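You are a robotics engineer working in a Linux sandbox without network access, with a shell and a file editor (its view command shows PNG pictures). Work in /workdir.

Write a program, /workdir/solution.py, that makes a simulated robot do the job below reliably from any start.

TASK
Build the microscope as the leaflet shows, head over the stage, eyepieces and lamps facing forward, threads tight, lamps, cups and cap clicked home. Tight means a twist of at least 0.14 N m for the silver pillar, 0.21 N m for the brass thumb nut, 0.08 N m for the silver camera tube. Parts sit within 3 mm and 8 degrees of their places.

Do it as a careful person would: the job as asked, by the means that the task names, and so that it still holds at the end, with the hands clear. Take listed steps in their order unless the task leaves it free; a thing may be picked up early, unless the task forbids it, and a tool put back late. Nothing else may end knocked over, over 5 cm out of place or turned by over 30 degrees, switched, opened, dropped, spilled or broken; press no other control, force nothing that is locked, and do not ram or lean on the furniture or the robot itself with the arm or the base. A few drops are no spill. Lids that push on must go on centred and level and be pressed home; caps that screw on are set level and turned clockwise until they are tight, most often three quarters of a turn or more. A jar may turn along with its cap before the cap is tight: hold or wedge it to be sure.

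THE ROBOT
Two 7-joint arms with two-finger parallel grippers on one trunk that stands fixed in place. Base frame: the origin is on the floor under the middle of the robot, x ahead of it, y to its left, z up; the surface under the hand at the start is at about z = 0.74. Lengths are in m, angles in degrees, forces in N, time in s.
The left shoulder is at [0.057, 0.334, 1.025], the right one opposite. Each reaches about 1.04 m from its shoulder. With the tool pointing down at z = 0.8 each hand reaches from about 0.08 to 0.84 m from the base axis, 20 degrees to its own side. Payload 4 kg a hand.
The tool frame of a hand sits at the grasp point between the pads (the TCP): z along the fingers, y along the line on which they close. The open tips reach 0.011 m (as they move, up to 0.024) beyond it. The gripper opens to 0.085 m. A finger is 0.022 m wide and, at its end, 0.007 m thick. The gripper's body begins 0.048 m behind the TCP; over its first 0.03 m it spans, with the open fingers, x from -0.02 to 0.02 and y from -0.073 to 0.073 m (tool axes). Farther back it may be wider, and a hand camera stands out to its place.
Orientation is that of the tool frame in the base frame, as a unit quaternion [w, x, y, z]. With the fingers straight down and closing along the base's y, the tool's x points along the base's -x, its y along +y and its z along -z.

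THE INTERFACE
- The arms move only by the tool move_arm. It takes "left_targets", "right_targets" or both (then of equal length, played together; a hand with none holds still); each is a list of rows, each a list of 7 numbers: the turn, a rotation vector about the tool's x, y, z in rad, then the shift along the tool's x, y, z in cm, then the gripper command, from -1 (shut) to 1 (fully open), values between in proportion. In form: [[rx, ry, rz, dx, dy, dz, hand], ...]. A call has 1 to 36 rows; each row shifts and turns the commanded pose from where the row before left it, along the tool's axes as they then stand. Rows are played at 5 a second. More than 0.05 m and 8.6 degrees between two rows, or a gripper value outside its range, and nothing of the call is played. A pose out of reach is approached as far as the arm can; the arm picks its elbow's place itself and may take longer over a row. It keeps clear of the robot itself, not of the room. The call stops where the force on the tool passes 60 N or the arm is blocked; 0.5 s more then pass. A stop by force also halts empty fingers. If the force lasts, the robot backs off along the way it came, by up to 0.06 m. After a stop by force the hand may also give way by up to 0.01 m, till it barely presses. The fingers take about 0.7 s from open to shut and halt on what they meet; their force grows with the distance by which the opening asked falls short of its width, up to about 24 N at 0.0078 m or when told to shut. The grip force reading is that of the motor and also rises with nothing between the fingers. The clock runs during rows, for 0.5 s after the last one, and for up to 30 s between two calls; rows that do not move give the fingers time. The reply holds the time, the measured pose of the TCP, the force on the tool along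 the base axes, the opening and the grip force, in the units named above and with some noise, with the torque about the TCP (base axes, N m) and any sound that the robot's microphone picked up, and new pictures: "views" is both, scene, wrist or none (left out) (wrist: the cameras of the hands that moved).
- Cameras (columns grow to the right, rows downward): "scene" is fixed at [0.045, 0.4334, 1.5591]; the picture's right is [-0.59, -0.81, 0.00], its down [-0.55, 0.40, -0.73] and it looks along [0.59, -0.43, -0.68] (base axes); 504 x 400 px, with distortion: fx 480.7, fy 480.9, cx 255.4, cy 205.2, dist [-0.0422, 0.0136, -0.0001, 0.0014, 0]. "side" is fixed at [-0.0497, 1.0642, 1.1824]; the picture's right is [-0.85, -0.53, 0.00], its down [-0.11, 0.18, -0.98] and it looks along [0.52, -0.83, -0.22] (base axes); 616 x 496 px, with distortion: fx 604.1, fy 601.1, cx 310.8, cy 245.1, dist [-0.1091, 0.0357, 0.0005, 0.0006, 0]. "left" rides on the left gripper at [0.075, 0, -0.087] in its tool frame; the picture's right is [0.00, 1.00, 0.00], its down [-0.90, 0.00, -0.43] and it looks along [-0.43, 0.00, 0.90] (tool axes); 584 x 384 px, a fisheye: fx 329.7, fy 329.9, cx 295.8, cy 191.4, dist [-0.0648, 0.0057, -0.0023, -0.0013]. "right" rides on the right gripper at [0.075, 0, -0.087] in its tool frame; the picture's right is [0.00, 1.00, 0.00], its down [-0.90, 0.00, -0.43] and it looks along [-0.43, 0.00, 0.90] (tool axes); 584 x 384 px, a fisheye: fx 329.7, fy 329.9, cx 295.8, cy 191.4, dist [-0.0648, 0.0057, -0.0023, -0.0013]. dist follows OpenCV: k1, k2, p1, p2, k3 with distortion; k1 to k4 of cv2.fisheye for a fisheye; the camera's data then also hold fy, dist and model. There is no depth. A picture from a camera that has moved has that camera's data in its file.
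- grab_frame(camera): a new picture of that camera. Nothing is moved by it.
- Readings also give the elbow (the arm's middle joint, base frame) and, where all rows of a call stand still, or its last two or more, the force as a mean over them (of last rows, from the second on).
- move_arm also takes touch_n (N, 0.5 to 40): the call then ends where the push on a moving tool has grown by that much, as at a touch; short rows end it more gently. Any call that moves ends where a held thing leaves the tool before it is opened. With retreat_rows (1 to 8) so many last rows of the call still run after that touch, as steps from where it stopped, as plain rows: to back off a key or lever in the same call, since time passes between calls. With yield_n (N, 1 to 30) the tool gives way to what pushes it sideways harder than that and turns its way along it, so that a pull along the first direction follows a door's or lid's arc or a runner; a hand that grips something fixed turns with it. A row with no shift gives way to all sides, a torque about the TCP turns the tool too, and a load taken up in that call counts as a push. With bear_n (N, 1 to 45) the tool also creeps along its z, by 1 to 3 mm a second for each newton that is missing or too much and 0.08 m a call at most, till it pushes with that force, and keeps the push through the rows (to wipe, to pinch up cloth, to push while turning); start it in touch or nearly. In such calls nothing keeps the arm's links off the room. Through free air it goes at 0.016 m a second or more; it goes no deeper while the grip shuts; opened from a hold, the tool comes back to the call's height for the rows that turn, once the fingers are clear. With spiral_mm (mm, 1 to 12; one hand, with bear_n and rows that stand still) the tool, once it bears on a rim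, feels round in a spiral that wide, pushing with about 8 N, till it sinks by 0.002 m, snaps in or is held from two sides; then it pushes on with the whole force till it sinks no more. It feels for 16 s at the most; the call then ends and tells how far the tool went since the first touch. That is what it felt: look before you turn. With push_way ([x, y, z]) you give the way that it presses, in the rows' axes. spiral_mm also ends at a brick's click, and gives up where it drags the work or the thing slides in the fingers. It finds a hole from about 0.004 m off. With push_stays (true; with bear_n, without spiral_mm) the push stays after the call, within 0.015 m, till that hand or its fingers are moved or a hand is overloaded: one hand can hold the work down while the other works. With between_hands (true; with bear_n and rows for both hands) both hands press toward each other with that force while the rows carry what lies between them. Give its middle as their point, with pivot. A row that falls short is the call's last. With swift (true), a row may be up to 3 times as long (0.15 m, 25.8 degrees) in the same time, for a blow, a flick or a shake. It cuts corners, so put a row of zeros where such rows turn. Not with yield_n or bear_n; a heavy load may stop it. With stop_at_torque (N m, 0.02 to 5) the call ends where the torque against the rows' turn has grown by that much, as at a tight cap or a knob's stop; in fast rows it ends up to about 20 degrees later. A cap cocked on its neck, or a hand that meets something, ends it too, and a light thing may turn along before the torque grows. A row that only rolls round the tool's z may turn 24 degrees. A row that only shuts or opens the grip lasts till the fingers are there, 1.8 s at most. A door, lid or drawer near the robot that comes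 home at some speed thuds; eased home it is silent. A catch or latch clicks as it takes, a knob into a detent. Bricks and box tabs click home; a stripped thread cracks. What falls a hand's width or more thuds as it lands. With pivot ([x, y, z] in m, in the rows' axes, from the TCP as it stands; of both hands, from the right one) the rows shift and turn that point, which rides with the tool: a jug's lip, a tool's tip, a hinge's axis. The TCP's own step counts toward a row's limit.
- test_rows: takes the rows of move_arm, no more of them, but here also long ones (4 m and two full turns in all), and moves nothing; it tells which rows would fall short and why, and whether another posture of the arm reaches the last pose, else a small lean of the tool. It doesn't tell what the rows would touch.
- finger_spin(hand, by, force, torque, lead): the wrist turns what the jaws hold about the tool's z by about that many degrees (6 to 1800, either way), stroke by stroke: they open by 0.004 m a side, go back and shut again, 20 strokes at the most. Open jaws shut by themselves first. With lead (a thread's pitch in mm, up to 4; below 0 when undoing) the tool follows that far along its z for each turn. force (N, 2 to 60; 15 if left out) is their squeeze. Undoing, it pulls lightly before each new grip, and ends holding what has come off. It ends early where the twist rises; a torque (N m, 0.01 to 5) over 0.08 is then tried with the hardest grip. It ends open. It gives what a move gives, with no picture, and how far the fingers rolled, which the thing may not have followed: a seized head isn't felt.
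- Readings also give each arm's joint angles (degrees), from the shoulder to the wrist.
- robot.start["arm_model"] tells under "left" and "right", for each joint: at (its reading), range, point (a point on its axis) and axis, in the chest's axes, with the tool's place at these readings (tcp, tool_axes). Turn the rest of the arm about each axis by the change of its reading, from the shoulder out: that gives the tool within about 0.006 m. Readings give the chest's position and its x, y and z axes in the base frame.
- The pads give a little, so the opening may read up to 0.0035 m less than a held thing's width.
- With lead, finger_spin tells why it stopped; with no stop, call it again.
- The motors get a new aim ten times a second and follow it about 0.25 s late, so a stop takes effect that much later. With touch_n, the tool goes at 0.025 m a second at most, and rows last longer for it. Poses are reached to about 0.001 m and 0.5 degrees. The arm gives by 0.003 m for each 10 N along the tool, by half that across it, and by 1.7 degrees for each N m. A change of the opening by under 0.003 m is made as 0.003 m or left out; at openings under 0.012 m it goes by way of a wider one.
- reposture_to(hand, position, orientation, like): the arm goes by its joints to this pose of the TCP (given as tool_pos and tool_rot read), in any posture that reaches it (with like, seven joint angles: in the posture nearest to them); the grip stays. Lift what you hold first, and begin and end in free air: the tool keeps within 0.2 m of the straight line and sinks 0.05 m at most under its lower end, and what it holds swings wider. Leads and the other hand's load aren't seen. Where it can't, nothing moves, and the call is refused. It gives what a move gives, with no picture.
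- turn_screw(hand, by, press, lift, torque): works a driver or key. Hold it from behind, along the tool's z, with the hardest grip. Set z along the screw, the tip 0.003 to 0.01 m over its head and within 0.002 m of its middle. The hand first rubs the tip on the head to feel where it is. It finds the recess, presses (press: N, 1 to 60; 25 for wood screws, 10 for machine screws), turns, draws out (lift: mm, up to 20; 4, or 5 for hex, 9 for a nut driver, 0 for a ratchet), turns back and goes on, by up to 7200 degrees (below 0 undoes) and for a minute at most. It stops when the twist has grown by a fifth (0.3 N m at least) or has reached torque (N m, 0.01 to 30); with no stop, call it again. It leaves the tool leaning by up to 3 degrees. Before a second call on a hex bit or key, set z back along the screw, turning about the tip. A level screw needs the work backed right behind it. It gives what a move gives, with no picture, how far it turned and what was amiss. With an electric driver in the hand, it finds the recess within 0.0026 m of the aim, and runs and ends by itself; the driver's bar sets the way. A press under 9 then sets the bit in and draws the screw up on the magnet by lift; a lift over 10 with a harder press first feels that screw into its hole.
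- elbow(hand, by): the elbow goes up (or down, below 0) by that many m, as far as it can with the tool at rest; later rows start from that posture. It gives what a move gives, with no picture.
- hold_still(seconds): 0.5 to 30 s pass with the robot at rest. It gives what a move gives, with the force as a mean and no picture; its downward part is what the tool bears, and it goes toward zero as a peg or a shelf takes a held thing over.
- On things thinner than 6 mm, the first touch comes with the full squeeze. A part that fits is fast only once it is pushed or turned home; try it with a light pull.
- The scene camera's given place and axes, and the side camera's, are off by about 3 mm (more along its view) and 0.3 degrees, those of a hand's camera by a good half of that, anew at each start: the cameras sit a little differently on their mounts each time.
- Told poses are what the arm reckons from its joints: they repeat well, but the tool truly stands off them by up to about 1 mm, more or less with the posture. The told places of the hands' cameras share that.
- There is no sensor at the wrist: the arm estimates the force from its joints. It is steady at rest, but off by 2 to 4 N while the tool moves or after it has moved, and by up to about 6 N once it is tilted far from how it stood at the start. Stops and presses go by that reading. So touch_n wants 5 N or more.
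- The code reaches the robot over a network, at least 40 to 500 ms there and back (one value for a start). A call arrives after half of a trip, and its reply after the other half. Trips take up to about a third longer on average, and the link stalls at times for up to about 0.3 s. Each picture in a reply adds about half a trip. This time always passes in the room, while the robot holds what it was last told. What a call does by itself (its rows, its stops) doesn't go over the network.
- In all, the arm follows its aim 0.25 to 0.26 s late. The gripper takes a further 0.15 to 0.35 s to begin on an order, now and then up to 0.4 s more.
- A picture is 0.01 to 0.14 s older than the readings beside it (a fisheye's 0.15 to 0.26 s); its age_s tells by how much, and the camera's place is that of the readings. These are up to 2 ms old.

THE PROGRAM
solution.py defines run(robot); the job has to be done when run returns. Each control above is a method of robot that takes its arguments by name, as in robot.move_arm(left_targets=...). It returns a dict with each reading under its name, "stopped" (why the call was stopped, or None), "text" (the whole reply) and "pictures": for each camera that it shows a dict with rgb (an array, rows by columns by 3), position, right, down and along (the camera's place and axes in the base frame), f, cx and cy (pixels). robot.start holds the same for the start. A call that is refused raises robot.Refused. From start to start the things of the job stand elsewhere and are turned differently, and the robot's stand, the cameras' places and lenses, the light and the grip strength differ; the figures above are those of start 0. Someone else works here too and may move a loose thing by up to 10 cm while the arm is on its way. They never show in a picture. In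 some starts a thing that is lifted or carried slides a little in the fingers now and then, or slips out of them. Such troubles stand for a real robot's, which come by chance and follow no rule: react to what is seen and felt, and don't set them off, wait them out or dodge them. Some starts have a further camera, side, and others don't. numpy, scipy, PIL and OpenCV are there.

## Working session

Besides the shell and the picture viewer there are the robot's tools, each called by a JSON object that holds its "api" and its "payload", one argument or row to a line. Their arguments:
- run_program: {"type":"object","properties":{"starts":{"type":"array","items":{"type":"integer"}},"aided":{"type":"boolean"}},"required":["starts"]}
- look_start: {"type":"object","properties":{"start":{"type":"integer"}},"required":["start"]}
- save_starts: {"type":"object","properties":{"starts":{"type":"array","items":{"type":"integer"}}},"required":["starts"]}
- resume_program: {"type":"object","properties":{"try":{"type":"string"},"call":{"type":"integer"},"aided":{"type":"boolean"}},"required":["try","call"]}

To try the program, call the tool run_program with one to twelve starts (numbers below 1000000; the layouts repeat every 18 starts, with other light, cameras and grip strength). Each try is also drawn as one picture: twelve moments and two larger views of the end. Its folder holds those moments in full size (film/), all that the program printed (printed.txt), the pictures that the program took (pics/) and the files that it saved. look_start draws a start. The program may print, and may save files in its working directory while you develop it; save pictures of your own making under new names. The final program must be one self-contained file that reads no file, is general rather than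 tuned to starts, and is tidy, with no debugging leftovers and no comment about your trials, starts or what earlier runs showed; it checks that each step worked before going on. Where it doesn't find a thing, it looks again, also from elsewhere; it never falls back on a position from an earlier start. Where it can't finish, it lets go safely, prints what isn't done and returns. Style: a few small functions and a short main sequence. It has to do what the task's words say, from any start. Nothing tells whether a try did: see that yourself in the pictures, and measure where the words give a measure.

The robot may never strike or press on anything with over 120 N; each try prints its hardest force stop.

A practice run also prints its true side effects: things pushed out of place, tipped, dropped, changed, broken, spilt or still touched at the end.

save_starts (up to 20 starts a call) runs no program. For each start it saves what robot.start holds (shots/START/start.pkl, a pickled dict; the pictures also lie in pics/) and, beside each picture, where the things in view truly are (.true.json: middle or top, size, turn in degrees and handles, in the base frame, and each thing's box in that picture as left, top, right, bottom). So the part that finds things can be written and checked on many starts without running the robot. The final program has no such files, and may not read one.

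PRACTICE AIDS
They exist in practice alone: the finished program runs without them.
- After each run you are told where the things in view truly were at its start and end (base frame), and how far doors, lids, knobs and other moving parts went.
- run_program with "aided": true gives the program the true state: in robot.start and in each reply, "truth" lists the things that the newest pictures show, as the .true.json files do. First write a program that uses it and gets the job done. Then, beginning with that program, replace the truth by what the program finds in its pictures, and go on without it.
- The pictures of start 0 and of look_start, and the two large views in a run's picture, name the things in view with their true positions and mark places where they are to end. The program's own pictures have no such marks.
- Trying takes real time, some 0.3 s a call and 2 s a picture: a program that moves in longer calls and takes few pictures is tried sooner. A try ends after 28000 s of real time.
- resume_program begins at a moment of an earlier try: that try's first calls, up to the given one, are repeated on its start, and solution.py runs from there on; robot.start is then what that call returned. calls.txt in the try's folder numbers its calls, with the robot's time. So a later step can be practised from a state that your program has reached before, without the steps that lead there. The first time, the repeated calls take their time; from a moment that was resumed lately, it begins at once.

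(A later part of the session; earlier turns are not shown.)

```bash
cd /workdir; ls -la; cat src/a_geom.py; cat lib1.py; cat mk.sh; cat e2.py
```

```text
total 104
drwxr-xr-x  8 agent agent  4096 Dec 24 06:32 .
drwxr-xr-x 22 root  root   4096 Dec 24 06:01 ..
-rw-r--r--  1 agent agent  1604 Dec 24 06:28 e1.py
-rw-r--r--  1 agent agent  1131 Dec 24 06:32 e2.py
-rw-r--r--  1 agent agent  1628 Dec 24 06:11 geo.py
-rw-r--r--  1 agent agent  1654 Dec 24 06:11 lib0.py
-rw-r--r--  1 agent agent  3858 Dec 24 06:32 lib1.py
-rw-r--r--  1 agent agent  5327 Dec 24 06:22 meas.py
-rwxr-xr-x  1 agent agent    55 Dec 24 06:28 mk.sh
-rw-r--r--  1 agent agent  1006 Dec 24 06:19 mont.py
drwxr-xr-x  2 agent agent  4096 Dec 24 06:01 pics
drwxr-xr-x  7 agent agent  4096 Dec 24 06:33 runs
drwxr-xr-x 20 agent agent  4096 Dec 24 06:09 shots
-rw-r--r--  1 agent agent 11156 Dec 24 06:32 solution.py
drwxr-xr-x  2 agent agent  4096 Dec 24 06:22 src
drwxr-xr-x  3 agent agent  4096 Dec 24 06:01 start0
-rw-r--r--  1 agent agent   843 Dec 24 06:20 t1.py
-rw-r--r--  1 agent agent  1195 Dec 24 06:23 t2.py
-rw-r--r--  1 agent agent  1586 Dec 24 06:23 t3.py
-rw-r--r--  1 agent agent  2720 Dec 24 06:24 t4.py
-rw-r--r--  1 agent agent  3455 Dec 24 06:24 t5.py
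drwxr-xr-x  2 agent agent  4096 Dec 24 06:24 v
import cv2
import numpy as np
from scipy.spatial.transform import Rotation

MM = 0.001
UP = np.array([0.0, 0.0, 1.0])
TABLE = 0.74


# ---------------------------------------------------------------- poses (4 x 4 matrices)

def pose(x=0.0, y=0.0, z=0.0, yaw=0.0, pitch=0.0, roll=0.0):
    T = np.eye(4)
    T[:3, :3] = Rotation.from_euler("ZYX", [yaw, pitch, roll], degrees=True).as_matrix()
    T[:3, 3] = x, y, z
    return T


def nudge(v):
    """The pose for a shift v[:3] and a rotation vector v[3:]."""
    T = np.eye(4)
    T[:3, :3] = Rotation.from_rotvec(v[3:]).as_matrix()
    T[:3, 3] = v[:3]
    return T


def inv(T):
    return np.linalg.inv(T)


def apply(T, points):
    return np.asarray(points) @ T[:3, :3].T + T[:3, 3]


def shifted(T, by):
    T = T.copy()
    T[:3, 3] += by
    return T


def unit(v):
    return v / (np.linalg.norm(v, axis=-1, keepdims=True) + 1e-12)


def wrap(degrees):
    return (degrees + 180.0) % 360.0 - 180.0


def yaw_of(T):
    return float(np.degrees(np.arctan2(T[1, 0], T[0, 0])))


def angle(u, v):
    return float(np.degrees(np.arccos(np.clip(unit(u) @ unit(v), -1.0, 1.0))))


def gap(A, B):
    return float(np.linalg.norm(A[:3, 3] - B[:3, 3]))


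# ---------------------------------------------------------------- solids

class Solid:
    """A piece of a part, in mm: `at` places it in the part's frame."""

    def __init__(self, colour, at):
        self.colour = np.array(colour, float)
        self.at = np.eye(4) if at is None else at


class Round(Solid):
    """A cylinder or cone about z from z0 to z1, perhaps with a bore."""

    def __init__(self, colour, z0, z1, r0, r1=None, bore=0.0, at=None):
        super().__init__(colour, at)
        self.z0, self.z1, self.bore = z0 * MM, z1 * MM, bore * MM
        self.r0, self.r1 = r0 * MM, (r0 if r1 is None else r1) * MM
        self.slope = (self.r1 - self.r0) / (self.z1 - self.z0)

    def hit(self, eye, rays):
        """Distance along each ray to the solid, and the face met (0 wall, 1 and 2 ends, 3 bore)."""
        found = []
        for face, r, k in ((0, self.r0, self.slope), (3, self.bore, 0.0)):
            if r > 0:
                s, ds = r + k * (eye[2] - self.z0), k * rays[:, 2]
                a = rays[:, 0] ** 2 + rays[:, 1] ** 2 - ds ** 2
                b = rays[:, :2] @ eye[:2] - s * ds
                root = np.sqrt(b * b - a * (eye[:2] @ eye[:2] - s * s))
                for t in ((-b - root) / a, (-b + root) / a):
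                    z = eye[2] + t * rays[:, 2]
                    found.append((face, np.where((z >= self.z0) & (z <= self.z1), t, np.inf)))
        for face, z, r in ((1, self.z1, self.r1), (2, self.z0, self.r0)):
            t = (z - eye[2]) / rays[:, 2]
            out = np.hypot(eye[0] + t * rays[:, 0], eye[1] + t * rays[:, 1])
            found.append((face, np.where((out <= r) & (out >= self.bore), t, np.inf)))
        t = np.array([f[1] for f in found])
        t[~(t > 0)] = np.inf
        return t.min(0), np.array([f[0] for f in found])[t.argmin(0)]

    def edges(self, eye, step):
        """Points on the rims and on the outline as seen from the eye, with their tangents."""
        points, tangents = [], []
        for z, r in ((self.z0, self.r0), (self.z1, self.r1), (self.z0, self.bore), (self.z1, self.bore)):
            if r > 0:
                a = np.linspace(0, 2 * np.pi, max(12, int(2 * np.pi * r / step)), endpoint=False)
                points.append(np.c_[r * np.cos(a), r * np.sin(a), np.full(len(a), z)])
                tangents.append(np.c_[-np.sin(a), np.cos(a), 0 * a])
        c = (self.r0 + self.slope * (eye[2] - self.z0)) / (np.hypot(eye[0], eye[1]) + 1e-9)
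        if abs(c) < 1:
            for a in np.arctan2(eye[1], eye[0]) + np.array([-1, 1]) * np.arccos(c):
                ends = [np.array([r * np.cos(a), r * np.sin(a), z])
                        for r, z in ((self.r0, self.z0), (self.r1, self.z1))]
                line(*ends, step, points, tangents)
        return np.vstack(points), np.vstack(tangents)

    def distance(self, p):
        """How far points are from the solid, its bore counted as filled."""
        out = np.hypot(p[:, 0], p[:, 1]) - max(self.r0, self.r1)
        along = np.maximum(self.z0 - p[:, 2], p[:, 2] - self.z1)
        return signed(np.c_[out, along])


class Box(Solid):
    def __init__(self, colour, xs, ys, zs, at=None):
        super().__init__(colour, at)
        self.low, self.high = np.array([xs, ys, zs], float).T * MM

    def hit(self, eye, rays):
        a, b = (self.low - eye) / rays, (self.high - eye) / rays
        enter, leave = np.minimum(a, b), np.maximum(a, b).min(1)
        t = enter.max(1)
        return np.where((t < leave) & (t > 0), t, np.inf), np.array([0, 4, 1])[enter.argmax(1)]

    def edges(self, eye, step):
        points, tangents = [], []
        for corner in np.ndindex(2, 2, 2):
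            for axis in np.flatnonzero(np.array(corner) == 0):
                start = np.where(corner, self.high, self.low)
                line(start, np.where(np.arange(3) == axis, self.high, start), step, points, tangents)
        return np.vstack(points), np.vstack(tangents)

    def distance(self, p):
        return signed(np.maximum(self.low - p, p - self.high))


def signed(excess):
    return np.linalg.norm(np.maximum(excess, 0), axis=1) + np.minimum(excess.max(1), 0)


def line(a, b, step, points, tangents):
    n = max(1, int(np.linalg.norm(b - a) / step))
    points.append(a + np.outer((np.arange(n) + 0.5) / n, b - a))
    tangents.append(np.tile(unit(b - a), (n, 1)))


def placed(solids, T):
    return [(s, T @ s.at) for s in solids]


def cast(scene, eye, rays):
    """Depth, index of the solid (-1 for none) and face that each ray meets in a list of placed solids."""
    depth, which, face = np.full(len(rays), np.inf), np.full(len(rays), -1), np.zeros(len(rays), int)
    with np.errstate(all="ignore"):
        for k, (solid, T) in enumerate(scene):
            t, f = solid.hit((eye - T[:3, 3]) @ T[:3, :3], rays @ T[:3, :3])
            nearer = t < depth
            depth[nearer], which[nearer], face[nearer] = t[nearer], k, f[nearer]
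    return depth, which, face
DOWN=pose(0,0,0,0,180,0)
def tool(p,yaw=0,tilt=0,flip=0):
    T=pose(0,0,0,yaw)@pose(0,0,0,0,-tilt)@pose(0,0,0,flip)@DOWN; T[:3,3]=p; return T
def grip_for(w): return float(np.clip(2*w/0.085-1,-1,1))
class Arm:
    def __init__(s,robot,hand):
        s.robot,s.hand=robot,hand; s.take(robot.start); s.g=1.0 if s.width>0.08 else -1.0
    def take(s,r):
        s.r=r; q=r[s.hand+'_tool_rot']; s.T=np.eye(4); s.T[:3,:3]=Rotation.from_quat([q[1],q[2],q[3],q[0]]).as_matrix(); s.T[:3,3]=r[s.hand+'_tool_pos']
        s.width=r[s.hand+'_gripper_width']; s.F=np.array(r[s.hand+'_contact_force']); s.p=s.T[:3,3].copy()
    def rows(s,T,step=0.04,ang=8.0,n=1):
        rv=Rotation.from_matrix(s.T[:3,:3].T@T[:3,:3]).as_rotvec(); d=T[:3,3]-s.p
        n=int(max(n,np.ceil(np.linalg.norm(d)/step),np.ceil(np.degrees(np.linalg.norm(rv))/ang)))
        out=[]; Rk=s.T[:3,:3]
        for k in range(n):
            out.append([*map(float,rv/n),*map(float,100*Rk.T@d/n),s.g]); Rk=Rk@Rotation.from_rotvec(rv/n).as_matrix()
        return out
    def say(s,tag,T=None):
        r=s.r; h=s.hand
        extra=[l for l in r['text'].split('\n') if not l.startswith(('left_','right_','clock','chest')) and 'joints allow' not in l]
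        extra=[l.replace("the force on the tool changed by as much as was asked; the commanded pose now lies on the row's line, as far along as the tool got",'touch') for l in extra]
        e='' if T is None else 'err %s %s'%(np.round(1000*(s.p-T[:3,3]),1),np.round(np.degrees(Rotation.from_matrix(s.T[:3,:3]@T[:3,:3].T).as_rotvec()),1))
        print(h[0],tag,'t',r['clock'],'p',np.round(1000*s.p,1),e,'F',r[h+'_contact_force'],'M',r[h+'_torque'],'w',round(1000*s.width,1),r[h+'_finger_force'],extra or '')
    def play(s,rows,**kw):
        while rows:
            r=s.robot.move_arm(**{s.hand+'_targets':rows[:36]},**kw); rows=rows[36:]; s.take(r)
            if r['stopped']: break
        return r
    def go(s,T,step=0.04,n=1,still=1,tag=None,**kw):
        r=s.play(s.rows(T,step,n=n)+[[0]*6+[s.g]]*still,**kw)
        if tag or r['stopped']: s.say(tag,T)
        return r
    def exact(s,T,tag=None,**kw):
        s.go(T,**kw)
        for k in range(3):
            if gap(s.T,T)<0.0003: break
            s.go(T)
        if tag: s.say(tag,T)
    def by(s,d,**kw): return s.go(shifted(s.T,d),**kw)
    def grip(s,w,tag=None):
        s.g=grip_for(w); s.play([[0]*6+[s.g]])
        if tag: s.say(tag)
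    def look(s): return s.robot.grab_frame(camera=s.hand)
    def J(s): print(s.hand,s.r[s.hand+'_joint angles'],s.r[s.hand+'_elbow'])

def tip(w): return float(np.interp(w,np.array([0,10,30,44,60,70,85])*MM,np.array([23.8,24.2,23.5,22,18.9,16.1,10.7])*MM))
def truth(robot,name):
    r=robot.grab_frame(camera='scene')
    print('TRUTH',[(t['centre'],t['yaw'],t['tilt']) for t in r.get('truth',[]) if name in t['name']])
def pick(A,T,pre,up=0.06,back=0.06):
    A.g=grip_for(pre); A.go(T@pose(0,0,-back)); A.go(T@pose(0,0,-0.01),step=0.02); A.exact(T,step=0.005); A.grip(0,'grip'); T=A.T.copy(); A.by([0,0,0.02],step=0.005,still=0); A.by([0,0,up],step=0.02,tag='lifted'); return T
def insert(A,T,way,depth,f=8,spiral=4,touch=6,slack=0.0015):
    way=np.array(way,float)
    A.go(shifted(T,-way*(depth+0.015)),step=0.03); A.exact(shifted(T,-way*(depth+0.003)),step=0.005,tag='hover')
    A.go(shifted(T,way*0.003),step=0.002,still=0,touch_n=touch,tag='in')
    left=(T[:3,3]-A.p)@way; print('   left',round(1000*left,1))
    if left>slack and spiral:
        A.play([[0]*6+[A.g]]*5,bear_n=f,spiral_mm=spiral,push_way=list(map(float,A.T[:3,:3].T@way))); A.say('spiral',T)
        left=(T[:3,3]-A.p)@way; print('   left',round(1000*left,1))
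def release(A,w,back=0.06):
    A.grip(w); A.go(A.T@pose(0,0,-back),step=0.02)
B=pose(.4754,-.0385,TABLE,175.27); TR=pose(.6586,-.2794,TABLE,180)
def P(T,x,y,z): return apply(T,np.array([x,y,z])*MM)
#!/bin/bash
cat src/a_geom.py lib1.py $1 > solution.py
def run(robot):
    L,R=Arm(robot,'left'),Arm(robot,'right')
    L.go(tool([0.5,0.3,1.05],30))
    print('plate')
    R.go(tool([0.6,-0.2,0.95]))
    pick(R,tool(P(TR,0,-75,17+19.3)),0.072); R.look()
    insert(R,tool(P(B,40,0,23+19.3),-5),-UP,0.002); R.look(); release(R,0.07)
    for ty,by in ((-90,-20),(-40,20)):
        print('clip')
        T=tool(P(TR,-95,ty,24+17),0,15)@pose(0,0,-0.016)
        R.go(shifted(T,[-0.05,0,0.08]))
        pick(R,T,0.03,back=0.04); R.look()
        insert(R,B@pose(-.008,by*MM,.022)@inv(TR@pose(-.095,ty*MM,.024))@T,-UP,0.013); R.look(); release(R,0.03)
    truth(robot,'stage')
    R.go(tool([0.5,-0.3,1.05],-30))
    print('pillar')
    L.go(tool([0.697,0.185,1.0],30))
    T=tool([0.697,0.185,0.886],30)
    pick(L,T,0.05,up=0.04); L.look()
    T=tool(P(B,-75,0,30+138),30); L.go(shifted(T,[0,0,0.05]))
    insert(L,T,-UP,0.013); L.look()
    truth(robot,'pillar')
    L.grip(0.04,'open'); truth(robot,'pillar')
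    for k in range(2):
        r=robot.finger_spin(hand='left',by=1080,force=30,torque=0.2,lead=1.5); L.take(r); L.say('spin')
        truth(robot,'pillar'); truth(robot,'base')
```

```bash
cd /workdir; cat geo.py meas.py mont.py; head -60 v/truth.txt; ls runs; ls runs/006_start9; ls shots/0 shots/0/pics
```

```text
import numpy as np, cv2, json, pickle
def rays(cam, uv):
    uv=np.asarray(uv,float).reshape(-1,1,2)
    K=np.array([[cam['f'],0,cam['cx']],[0,cam['fy'],cam['cy']],[0,0,1]])
    d=np.array(cam['dist'],float)
    if cam['model']=='fisheye': n=cv2.fisheye.undistortPoints(uv,K,d)
    else: n=cv2.undistortPoints(uv,K,d)
    n=n.reshape(-1,2)
    A=np.array([cam['right'],cam['down'],cam['along']])
    r=np.c_[n,np.ones(len(n))]@A
    return r/np.linalg.norm(r,axis=1,keepdims=True)
def project(cam,P):
    P=np.asarray(P,float).reshape(-1,3)
    A=np.array([cam['right'],cam['down'],cam['along']])
    q=(P-np.array(cam['position']))@A.T
    d=cam['dist']
    if cam['model']=='fisheye':
        r=np.hypot(q[:,0],q[:,1])+1e-12; t=np.arctan2(r,q[:,2]); t2=t*t
        s=t*(1+t2*(d[0]+t2*(d[1]+t2*(d[2]+t2*d[3]))))/r
        x,y=q[:,0]*s,q[:,1]*s
    else:
        a,b=q[:,0]/q[:,2],q[:,1]/q[:,2]; r2=a*a+b*b; k=1+r2*(d[0]+r2*(d[1]+r2*d[4]))
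        x=a*k+2*d[2]*a*b+d[3]*(r2+2*a*a); y=b*k+d[2]*(r2+2*b*b)+2*d[3]*a*b
    return np.c_[cam['f']*x+cam['cx'],cam['fy']*y+cam['cy']]
def onplane(cam,uv,z):
    r=rays(cam,uv); p=np.array(cam['position'])
    return p+r*((z-p[2])/r[:,2])[:,None]
def tri(obs):
    A=np.zeros((3,3)); b=np.zeros(3)
    for cam,uv in obs:
        r=rays(cam,uv)[0]; M=np.eye(3)-np.outer(r,r); A+=M; b+=M@np.array(cam['position'])
    return np.linalg.solve(A,b)
def load(path):
    path=path.replace('.png','').replace('.json','')
    c=json.load(open(path+'.json')); c['rgb']=cv2.imread(path+'.png')[:,:,::-1].copy(); return c
def start(i): return pickle.load(open(f'/workdir/shots/{i}/start.pkl','rb'))
"""offline measuring helpers"""
import sys; sys.path.insert(0,'src')
from a_geom import *
import geo, glob
from scipy.optimize import least_squares
class Cam:
    def __init__(s,path,fix=None):
        s.c=geo.load(path); s.rgb=s.c['rgb']; s.name=path.split('/')[-1]
        T=np.eye(4); A=np.array([s.c['right'],s.c['down'],s.c['along']]).T
        u,_,vt=np.linalg.svd(A); T[:3,:3]=u@vt; T[:3,3]=s.c['position']; s.T0=T; s.T=T
        s.f=cv2.GaussianBlur(s.rgb.astype(np.float32),(0,0),0.6)
    def fix(s,v): s.T=s.T0@nudge(np.array(v)); return s
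    def cd(s,T=None):
        T=s.T if T is None else T
        return dict(s.c,position=T[:3,3],right=T[:3,0],down=T[:3,1],along=T[:3,2])
    def project(s,P,T=None): return geo.project(s.cd(T),P)
    def rays(s,uv): return geo.rays(s.cd(),uv)
    def onplane(s,uv,z): return geo.onplane(s.cd(),uv,z)
def sample(img,uv):
    sh=uv.shape[:-1]; m=uv.reshape(1,-1,2).astype(np.float32)
    out=np.concatenate([cv2.remap(img,m[:,i:i+30000],None,cv2.INTER_CUBIC,borderMode=cv2.BORDER_REPLICATE) for i in range(0,m.shape[1],30000)],1)
    return out.reshape(*sh,-1)
def vis_edges(cam,scene,step=0.002,occ=()):
    eye=cam.T[:3,3]; P=[];Tn=[];W=[]
    for k,(s,T) in enumerate(scene):
        p,t=s.edges(apply(inv(T),eye),step); P.append(apply(T,p)); Tn.append(t@T[:3,:3].T); W.append(np.full(len(p),k))
    P=np.vstack(P);Tn=np.vstack(Tn);W=np.concatenate(W)
    r=P-eye; d=np.linalg.norm(r,axis=1); r/=d[:,None]
    n=unit(np.cross(r,Tn)); full=list(scene)+list(occ)
    e=0.0015
    da,wa,fa=cast(full,eye,unit(r+e*n)); db,wb,fb=cast(full,eye,unit(r-e*n))
    near=np.minimum(da,db)
    cols=np.array([s.colour for s,_ in full]+[[-1,-1,-1]])
    ok=((wa==W)|(wb==W))&(np.abs(near-d)<0.004)&((np.abs(cols[wa]-cols[wb]).sum(1)>0)|(fa!=fb)|(np.abs(np.minimum(da,9)-np.minimum(db,9))>0.006))
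    uv=cam.project(P); n2=unit(cam.project(P+0.0005*n)-uv); t2=unit(cam.project(P+0.0005*Tn)-uv); n2=np.c_[-t2[:,1],t2[:,0]]
    ok&=(uv[:,0]>4)&(uv[:,0]<cam.rgb.shape[1]-5)&(uv[:,1]>4)&(uv[:,1]<cam.rgb.shape[0]-5)
    return P[ok],uv[ok],n2[ok],W[ok]
def overlay(cam,scene,k=4,pad=15,rot=True,size=None,occ=(),draw=True):
    P,uv,n,W=vis_edges(cam,scene,0.0015,occ)
    lo=np.maximum(uv.min(0)-pad,0).astype(int); hi=np.minimum(uv.max(0)+pad,cam.rgb.shape[1::-1]).astype(int)
    if size: k=min(size[0]/(hi[0]-lo[0]),size[1]/(hi[1]-lo[1]))
    im=cv2.resize(np.ascontiguousarray(cam.rgb[lo[1]:hi[1],lo[0]:hi[0],::-1]),None,fx=k,fy=k,interpolation=cv2.INTER_CUBIC)
    im=(255*(im/255.)**0.75).astype(np.uint8)
    if draw:
      for q in (uv-lo+0.5)*k-0.5: cv2.circle(im,(int(round(q[0]*8)),int(round(q[1]*8))),7,(255,0,255),-1,cv2.LINE_AA,3)
    if rot: im=cv2.rotate(im,cv2.ROTATE_180)
    if size:
        o=np.zeros((size[1],size[0],3),np.uint8); o[:im.shape[0],:im.shape[1]]=im[:size[1],:size[0]]; im=o
    return im
def tile(ims,cols,out):
    ims=list(ims)
    while len(ims)%cols: ims.append(ims[0]*0)
    cv2.imwrite(out,np.vstack([np.hstack(ims[i:i+cols]) for i in range(0,len(ims),cols)]))
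def search(cam,uv,n,S):
    s=np.arange(-S-1,S+1.01,0.5); prof=sample(cam.f,uv[:,None]+s[None,:,None]*n[:,None])
    g=np.linalg.norm(prof[:,2:]-prof[:,:-2],axis=2); s=s[1:-1]
    peak=(g[:,1:-1]>=g[:,2:])&(g[:,1:-1]>=g[:,:-2])
    j=np.argmax(g[:,1:-1]*peak*np.exp(-0.5*(s[1:-1]/S)**2),1)+1; i=np.arange(len(j))
    a,b,c=g[i,j-1],g[i,j],g[i,j+1]; off=s[j]+0.25*(a-c)/np.minimum(a-2*b+c,-1e-6)
    return off,np.clip((b-3)/15,0,1)*peak[i,j-1]
def fit(build,x0,free,cams,sched=(5,3,2,1.5),step=0.0015,verbose=True,occ=lambda x:(),prior=None):
    """build(x)->scene; x dict; cams: list of (cam,prefix) prefix keys c?0..5 in mm / mrad"""
    x=dict(x0)
    def fixv(x,pre): return np.array([x.get(pre+str(i),0) for i in range(6)])*1e-3
    def local(s,p):
        if isinstance(s,Round):
            z=(p[:,2]-s.z0)/(s.z1-s.z0); r=np.hypot(p[:,0],p[:,1]); isb=np.abs(r-s.bore)<1e-7
            return z,isb,p[:,:2]/r[:,None]
        return (p-s.low)/(s.high-s.low)
    def back(s,l):
        if isinstance(s,Round):
            z,isb,d=l; r=np.where(isb,s.bore,s.r0+(s.r1-s.r0)*z); return np.c_[d*r[:,None],s.z0+z*(s.z1-s.z0)]
        return s.low+l*(s.high-s.low)
    for S in sched:
        scene=build(x); data=[]
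        for cam,pre in cams:
            cam.fix(fixv(x,pre)); P,uv,n,W=vis_edges(cam,scene,step,occ(x))
            if len(P)==0: continue
            off,w=search(cam,uv,n,S)
            data.append((cam,pre,[(k,local(scene[k][0],apply(inv(scene[k][1]),P[W==k]))) for k in np.unique(W)],uv+off[:,None]*n,n,w))
        def res(v):
            y=dict(x,**dict(zip(free,v))); sc=build(y); out=[]
            for cam,pre,loc,q,n,w in data:
                P=np.vstack([apply(sc[k][1],back(sc[k][0],l)) for k,l in loc])
                out.append(np.sqrt(w)*((cam.project(P,cam.T0@nudge(fixv(y,pre)))-q)*n).sum(1))
            out.append(np.array([(y[k]-x0.get(k,0))*(prior or {}).get(k,0.05) for k in free]))
            return np.concatenate(out)
        r=least_squares(res,[x.get(k,0) for k in free],loss='cauchy',f_scale=max(0.3,S/6),diff_step=None,x_scale=1.0,max_nfev=15)
        x.update(zip(free,r.x))
    for cam,pre in cams: cam.fix(fixv(x,pre))
    if verbose: print('med',np.round(np.median(np.abs(r.fun)),2),{k:round(float(x[k]),2) for k in free})
    return x
import sys,glob,cv2,numpy as np
def montage(fs,out,cols=3,k=1.0,rot=True,crop=None):
    ims=[]
    for f in fs:
        im=cv2.imread(f)
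        if rot and ('left' in f or 'right' in f): im=cv2.rotate(im,cv2.ROTATE_180)
        if crop: im=im[crop[1]:crop[3],crop[0]:crop[2]]
        im=cv2.resize(im,None,fx=k,fy=k,interpolation=cv2.INTER_CUBIC)
        if ims: im=cv2.resize(im,ims[0].shape[1::-1])
        cv2.putText(im,f.split('/')[-1][:-4],(4,14),0,0.5,(0,255,255),1); ims.append(im)
    while len(ims)%cols: ims.append(ims[0]*0)
    cv2.imwrite(out,np.vstack([np.hstack(ims[i:i+cols]) for i in range(0,len(ims),cols)]))
if __name__=='__main__':
    d=glob.glob(f'runs/{int(sys.argv[1]):03d}_*')[0]
    fs=[f for f in sorted(glob.glob(d+'/pics/*.png')) if '/000_' not in f]
    a,b=int(sys.argv[2]),int(sys.argv[3])
    print(len(fs))
    montage(fs[a:b],sys.argv[4] if len(sys.argv)>4 else 'v/a.png',k=float(sys.argv[5]) if len(sys.argv)>5 else 1.0,cols=int(sys.argv[6]) if len(sys.argv)>6 else 3)
0 (400, 504, 3)
1 (400, 504, 3)
2 (400, 504, 3)
3 (400, 504, 3)
4 (400, 504, 3)
5 (400, 504, 3)
6 (400, 504, 3)
7 (400, 504, 3)
8 (400, 504, 3)
9 (400, 504, 3)
10 (400, 504, 3)
11 (400, 504, 3)
12 (400, 504, 3)
13 (400, 504, 3)
14 (400, 504, 3)
15 (400, 504, 3)
16 (400, 504, 3)
17 (400, 504, 3)
start 0
    microscope base [0.501, -0.031, 0.761] [0.18, 0.23, 0.043] 93.0 0 [0.74, 0.783] {}
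    black stage plate [0.65, -0.223, 0.759] [0.058, 0.058, 0.006] -71.0 0 [0.756, 0.762] {}
    stage clip [0.716, -0.184, 0.768] [0.013, 0.052, 0.035] -71.0 0 [0.751, 0.786] {}
    stage clip [0.732, -0.232, 0.768] [0.013, 0.052, 0.035] -71.0 0 [0.751, 0.786] {}
    blue spacer sleeve [0.744, 0.355, 0.787] [0.034, 0.034, 0.095] 81.0 0 [0.74, 0.835] {}
    red thrust ring [0.674, -0.294, 0.758] [0.04, 0.04, 0.004] -71.0 0 [0.756, 0.76] {}
    focus arm [0.608, 0.17, 0.765] [0.07, 0.171, 0.05] 76.0 0 [0.74, 0.79] {}
    steel washer [0.696, -0.36, 0.757] [0.034, 0.034, 0.003] -71.0 0 [0.756, 0.759] {}
    microscope head [0.588, 0.334, 0.818] [0.096, 0.078, 0.156] 48.0 0 [0.74, 0.896] {}
    green eyepiece camera [0.5, -0.282, 0.766] [0.044, 0.044, 0.052] 91.0 0 [0.74, 0.792] {}
    eyepiece [0.734, -0.087, 0.765] [0.029, 0.029, 0.05] 110.0 0 [0.74, 0.79] {}
    eyepiece [0.542, -0.188, 0.765] [0.029, 0.029, 0.05] 4.0 0 [0.74, 0.79] {}
    spot lamp [0.76, -0.285, 0.805] [0.022, 0.042, 0.102] -71.0 0 [0.754, 0.856] {}
    spot lamp [0.78, -0.342, 0.805] [0.022, 0.042, 0.102] -71.0 0 [0.754, 0.856] {}
    silver pillar [0.704, 0.032, 0.837] [0.025, 0.025, 0.178] -125.0 0 [0.748, 0.926] {}
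    brass thumb nut [0.565, -0.395, 0.747] [0.032, 0.032, 0.014] 177.0 0 [0.74, 0.754] {}
start 1
    microscope base [0.633, -0.082, 0.761] [0.18, 0.23, 0.043] -88.0 0 [0.74, 0.783] {}
    black stage plate [0.652, -0.241, 0.759] [0.058, 0.058, 0.006] -95.0 0 [0.756, 0.762] {}
    stage clip [0.728, -0.233, 0.768] [0.013, 0.052, 0.035] -95.0 0 [0.751, 0.786] {}
    stage clip [0.724, -0.282, 0.768] [0.013, 0.052, 0.035] -95.0 0 [0.751, 0.786] {}
    blue spacer sleeve [0.65, 0.203, 0.787] [0.034, 0.034, 0.095] 1.0 0 [0.74, 0.835] {}
    red thrust ring [0.646, -0.316, 0.758] [0.04, 0.04, 0.004] -95.0 0 [0.756, 0.76] {}
    focus arm [0.538, 0.099, 0.765] [0.07, 0.171, 0.05] -105.0 0 [0.74, 0.79] {}
    steel washer [0.64, -0.385, 0.757] [0.034, 0.034, 0.003] -95.0 0 [0.756, 0.759] {}
    microscope head [0.712, 0.324, 0.818] [0.096, 0.078, 0.156] -105.0 0 [0.74, 0.896] {}
    green eyepiece camera [0.481, -0.286, 0.766] [0.044, 0.044, 0.052] 138.0 0 [0.74, 0.792] {}
    eyepiece [0.557, -0.458, 0.765] [0.029, 0.029, 0.05] -97.0 0 [0.74, 0.79] {}
    eyepiece [0.466, -0.137, 0.765] [0.029, 0.029, 0.05] -163.0 0 [0.74, 0.79] {}
    spot lamp [0.728, -0.343, 0.805] [0.022, 0.042, 0.102] -95.0 0 [0.754, 0.856] {}
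    spot lamp [0.723, -0.403, 0.805] [0.022, 0.042, 0.102] -95.0 0 [0.754, 0.856] {}
    silver pillar [0.738, 0.073, 0.837] [0.025, 0.025, 0.178] -71.0 0 [0.748, 0.926] {}
    brass thumb nut [0.454, -0.193, 0.747] [0.032, 0.032, 0.014] -75.0 0 [0.74, 0.754] {}
start 2
    microscope base [0.606, 0.093, 0.761] [0.18, 0.23, 0.043] -89.0 0 [0.74, 0.783] {}
    black stage plate [0.642, -0.125, 0.759] [0.058, 0.058, 0.006] -78.0 0 [0.756, 0.762] {}
    stage clip [0.713, -0.094, 0.768] [0.013, 0.052, 0.035] -78.0 0 [0.751, 0.786] {}
    stage clip [0.723, -0.143, 0.768] [0.013, 0.052, 0.035] -78.0 0 [0.751, 0.786] {}
    blue spacer sleeve [0.791, 0.332, 0.787] [0.034, 0.034, 0.095] 92.0 0 [0.74, 0.835] {}
    red thrust ring [0.658, -0.198, 0.758] [0.04, 0.04, 0.004] -78.0 0 [0.756, 0.76] {}
    focus arm [0.597, 0.242, 0.765] [0.07, 0.171, 0.05] -86.0 0 [0.74, 0.79] {}
002_start4
003_start4
004_start9
005_start9
006_start9
calls.txt
film
film.png
pics
printed.txt
solution.py
shots/0:
pics
start.pkl

shots/0/pics:
000_left.json
000_left.png
000_left.true.json
000_right.json
000_right.png
000_right.true.json
000_scene.json
000_scene.png
000_scene.true.json
000_side.json
000_side.png
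000_side.true.json
```

View /workdir/start0/pics/000_scene.png

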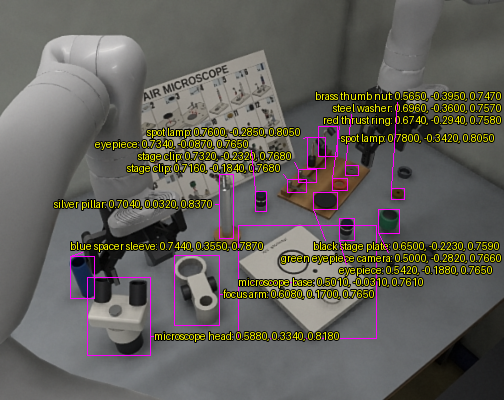

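View /workdir/runs/006_start9/film.png

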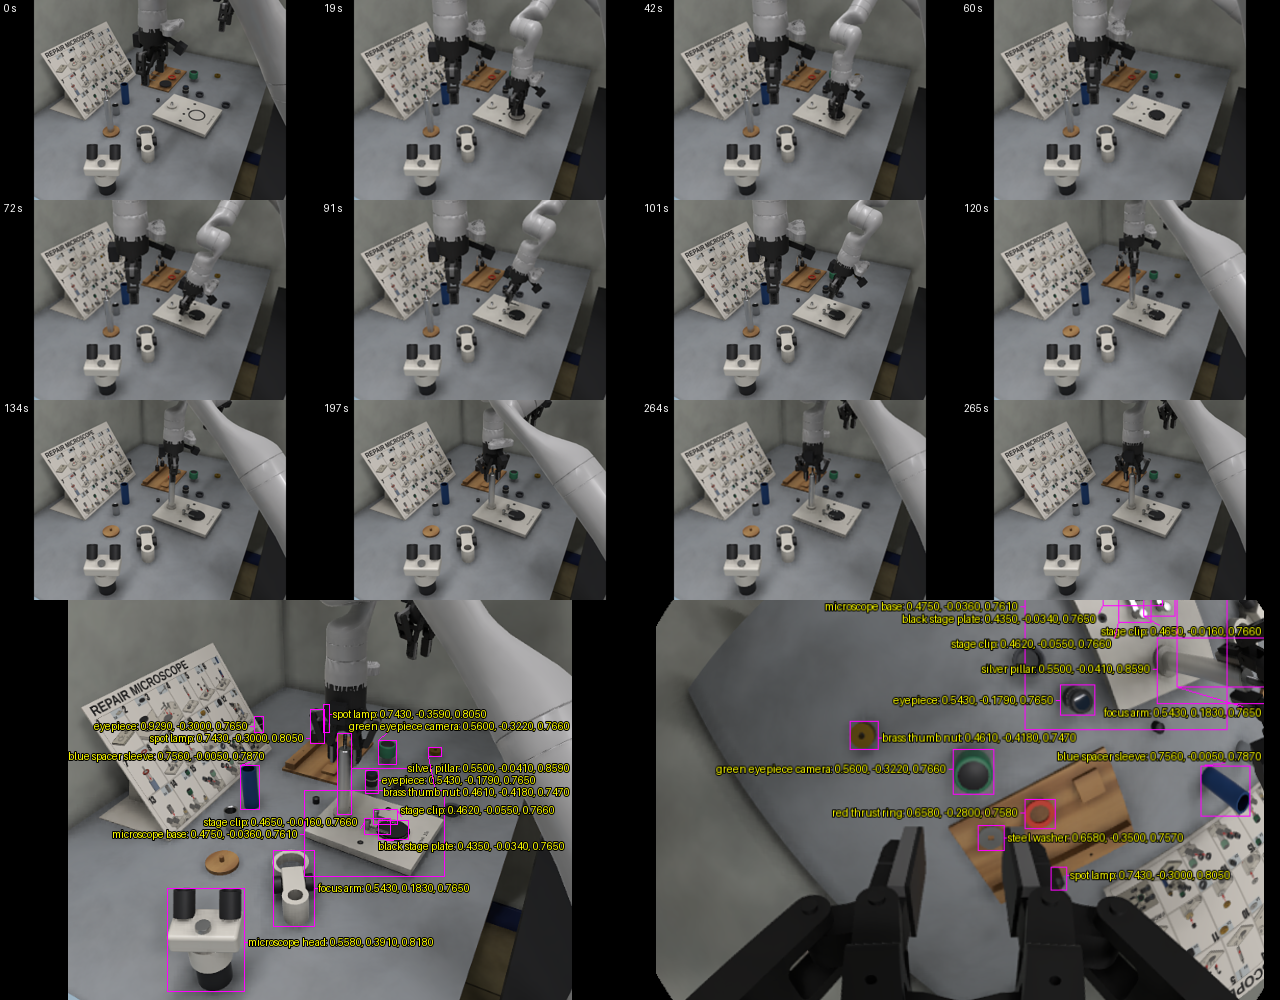

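```bash
cd /workdir; cat runs/006_start9/printed.txt | cut -c1-260; python mont.py 4 0 12 v/a.png 0.9 3; ls v
```

```text
plate
r grip t 12.6 p [ 658.5 -204.8  776.9]  F [-1.7, 0.5, -0.4] M [-0.12, -0.26, -0.17] w 58.0 27.7 
r lifted t 15.6 p [ 659.3 -204.6  856.7] err [ 0.6 -0.1 -0.5] [0.  0.1 0. ] F [0.5, 0.9, -0.5] M [-0.1, 0.04, -0.26] w 58.0 27.5 
r hover t 23.1 p [435.5 -35.  787.7] err [-0.   0.2  0.4] [-0.3  0.5 -0.4] F [-0.6, 1.6, -2.0] M [-0.34, -0.05, -0.03] w 58.0 27.8 
r in t 24.7 p [435.6 -34.9 783.8] err [0.1 0.3 4.5] [ 0.1  0.1 -0. ] F [-1.7, 1.4, -0.2] M [-0.18, -0.18, -0.11] w 58.0 27.9 ['stopped in row 5 (right hand): touch']
   left 1.5
r spiral t 41.9 p [436.5 -37.9 783.6] err [ 1.  -2.7  1.3] [ 0.1 -0.2  0.5] F [-0.1, 5.2, 6.1] M [-0.07, -0.11, -0.15] w 58.0 27.7 ['the right tool went since the first touch: [0.0008, -0.003, 0.0]']
   left 1.3
clip
r grip t 56.3 p [ 749.6 -189.5  795.6]  F [-0.8, 0.7, 0.3] M [-0.12, -0.06, -0.17] w 12.7 27.5 
r lifted t 59.6 p [ 749.4 -189.3  875.8] err [-0.1  0.1 -0.7] [ 0.   0.  -0.1] F [-1.2, 1.7, -1.0] M [-0.24, -0.11, -0.25] w 12.7 28.1 
r hover t 67.3 p [481.2 -19.2 809.8] err [ 0.3 -0.3 -0.7] [-0.1  0.4  0.1] F [-0.5, 0.4, -0.9] M [-0.04, -0.04, -0.22] w 12.7 27.7 
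r in t 69.9 p [481.  -19.3 793.6] err [ 0.1 -0.4  2.1] [ 0.1 -0.1  0.1] F [-2.2, 0.3, 3.2] M [-0.25, -0.27, -0.18] w 12.7 27.5 
   left -0.9
clip
r grip t 84.3 p [ 749.8 -239.6  796.8]  F [-0.4, 1.9, 0.8] M [-0.25, -0.07, -0.39] w 12.7 28.0 
r lifted t 87.5 p [ 749.1 -238.8  875.9] err [-0.4  1.3 -1.1] [-0.   0.1  0.1] F [-1.4, 1.3, -1.3] M [-0.03, -0.29, -0.14] w 12.7 27.7 
r hover t 95.4 p [477.9 -58.8 810.7] err [ 0.3 -0.   0.2] [-0.   0.2 -0.2] F [-0.7, 0.5, -1.5] M [-0.12, -0.2, -0.18] w 12.7 28.2 
r in t 98.1 p [477.8 -58.9 794.9] err [ 0.2 -0.1  3.4] [-0.   0.2 -0.2] F [-2.1, 1.2, -1.2] M [-0.13, -0.28, -0.06] w 12.7 27.4 ['stopped in row 10 (right hand): touch']
   left 0.4
TRUTH [([0.435, -0.036, 0.765], -94.0, 0), ([0.465, -0.018, 0.766], -94.0, 0), ([0.461, -0.058, 0.766], -95.0, 0)]
pillar
l grip t 113.7 p [697.3 185.2 886.5]  F [-0.6, -2.0, -0.8] M [0.46, -0.12, -0.06] w 24.5 27.3 
l lifted t 116.7 p [697.2 184.9 945.7] err [-0.4 -0.2 -1. ] [0. 0. 0.] F [-0.8, -1.8, -2.1] M [0.47, -0.16, 0.02] w 24.5 28.1 
l hover t 121.5 p [550.3 -44.8 924. ] err [ 0.2 -0.1  0. ] [ 0.2 -0.3 -0.2] F [-1.0, -0.7, -1.7] M [0.24, -0.06, 0.01] w 24.5 27.5 
l in t 123.0 p [550.4 -45.  921.8] err [ 0.3 -0.3 16.8] [ 0.1 -0.3  0.3] F [-0.7, -1.5, -0.8] M [0.35, -0.25, 0.04] w 24.5 27.5 ['stopped in row 4 (left hand): touch']
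   left 13.8
l spiral t 133.4 p [549.9 -40.8 914.1] err [-0.2  3.9  6.1] [-0.1 -0.3  0.5] F [-0.1, -0.4, -1.7] M [0.1, 0.01, 0.05] w 24.5 27.7 ['the left tool went since the first touch: [-0.0005, 0.0044, -0.0076]', 'stopped in row 5 (left hand): it sank and bears again, o
   left 6.1
TRUTH [([0.55, -0.041, 0.865], -95.0, 0)]
l open t 134.9 p [549.9 -40.9 914.3]  F [-0.4, -0.5, 0.3] M [0.15, -0.04, 0.04] w 40.0 0.1 
TRUTH [([0.55, -0.041, 0.865], -95.0, 0)]
l spin t 196.9 p [550.5 -40.9 911.8]  F [-1.2, -0.8, -0.2] M [0.3, -0.14, 0.16] w 38.1 0.0 ['fingers rolled: 790.0', 'strokes: 5']
TRUTH [([0.55, -0.041, 0.862], -164.0, 0)]
TRUTH [([0.475, -0.036, 0.761], -93.0, 0)]
l spin t 264.2 p [550.2 -40.2 908.6]  F [0.8, -0.6, 0.7] M [-0.01, 0.18, 0.05] w 38.1 0.1 ['fingers rolled: 630.0', 'strokes: 6', 'stopped: the twist at the wrist rose to the torque asked for']
TRUTH [([0.55, -0.041, 0.859], -88.0, 0)]
TRUTH [([0.475, -0.036, 0.761], -93.0, 0)]
25
a.png
a2.png
a7.png
a9.png
b.png
base.pkl
c.png
cam_r.pkl
m0.png
m1.png
s0_left.png
s0_right.png
s0_scene.png
s0_side.png
truth.txt
xl0.pkl
```

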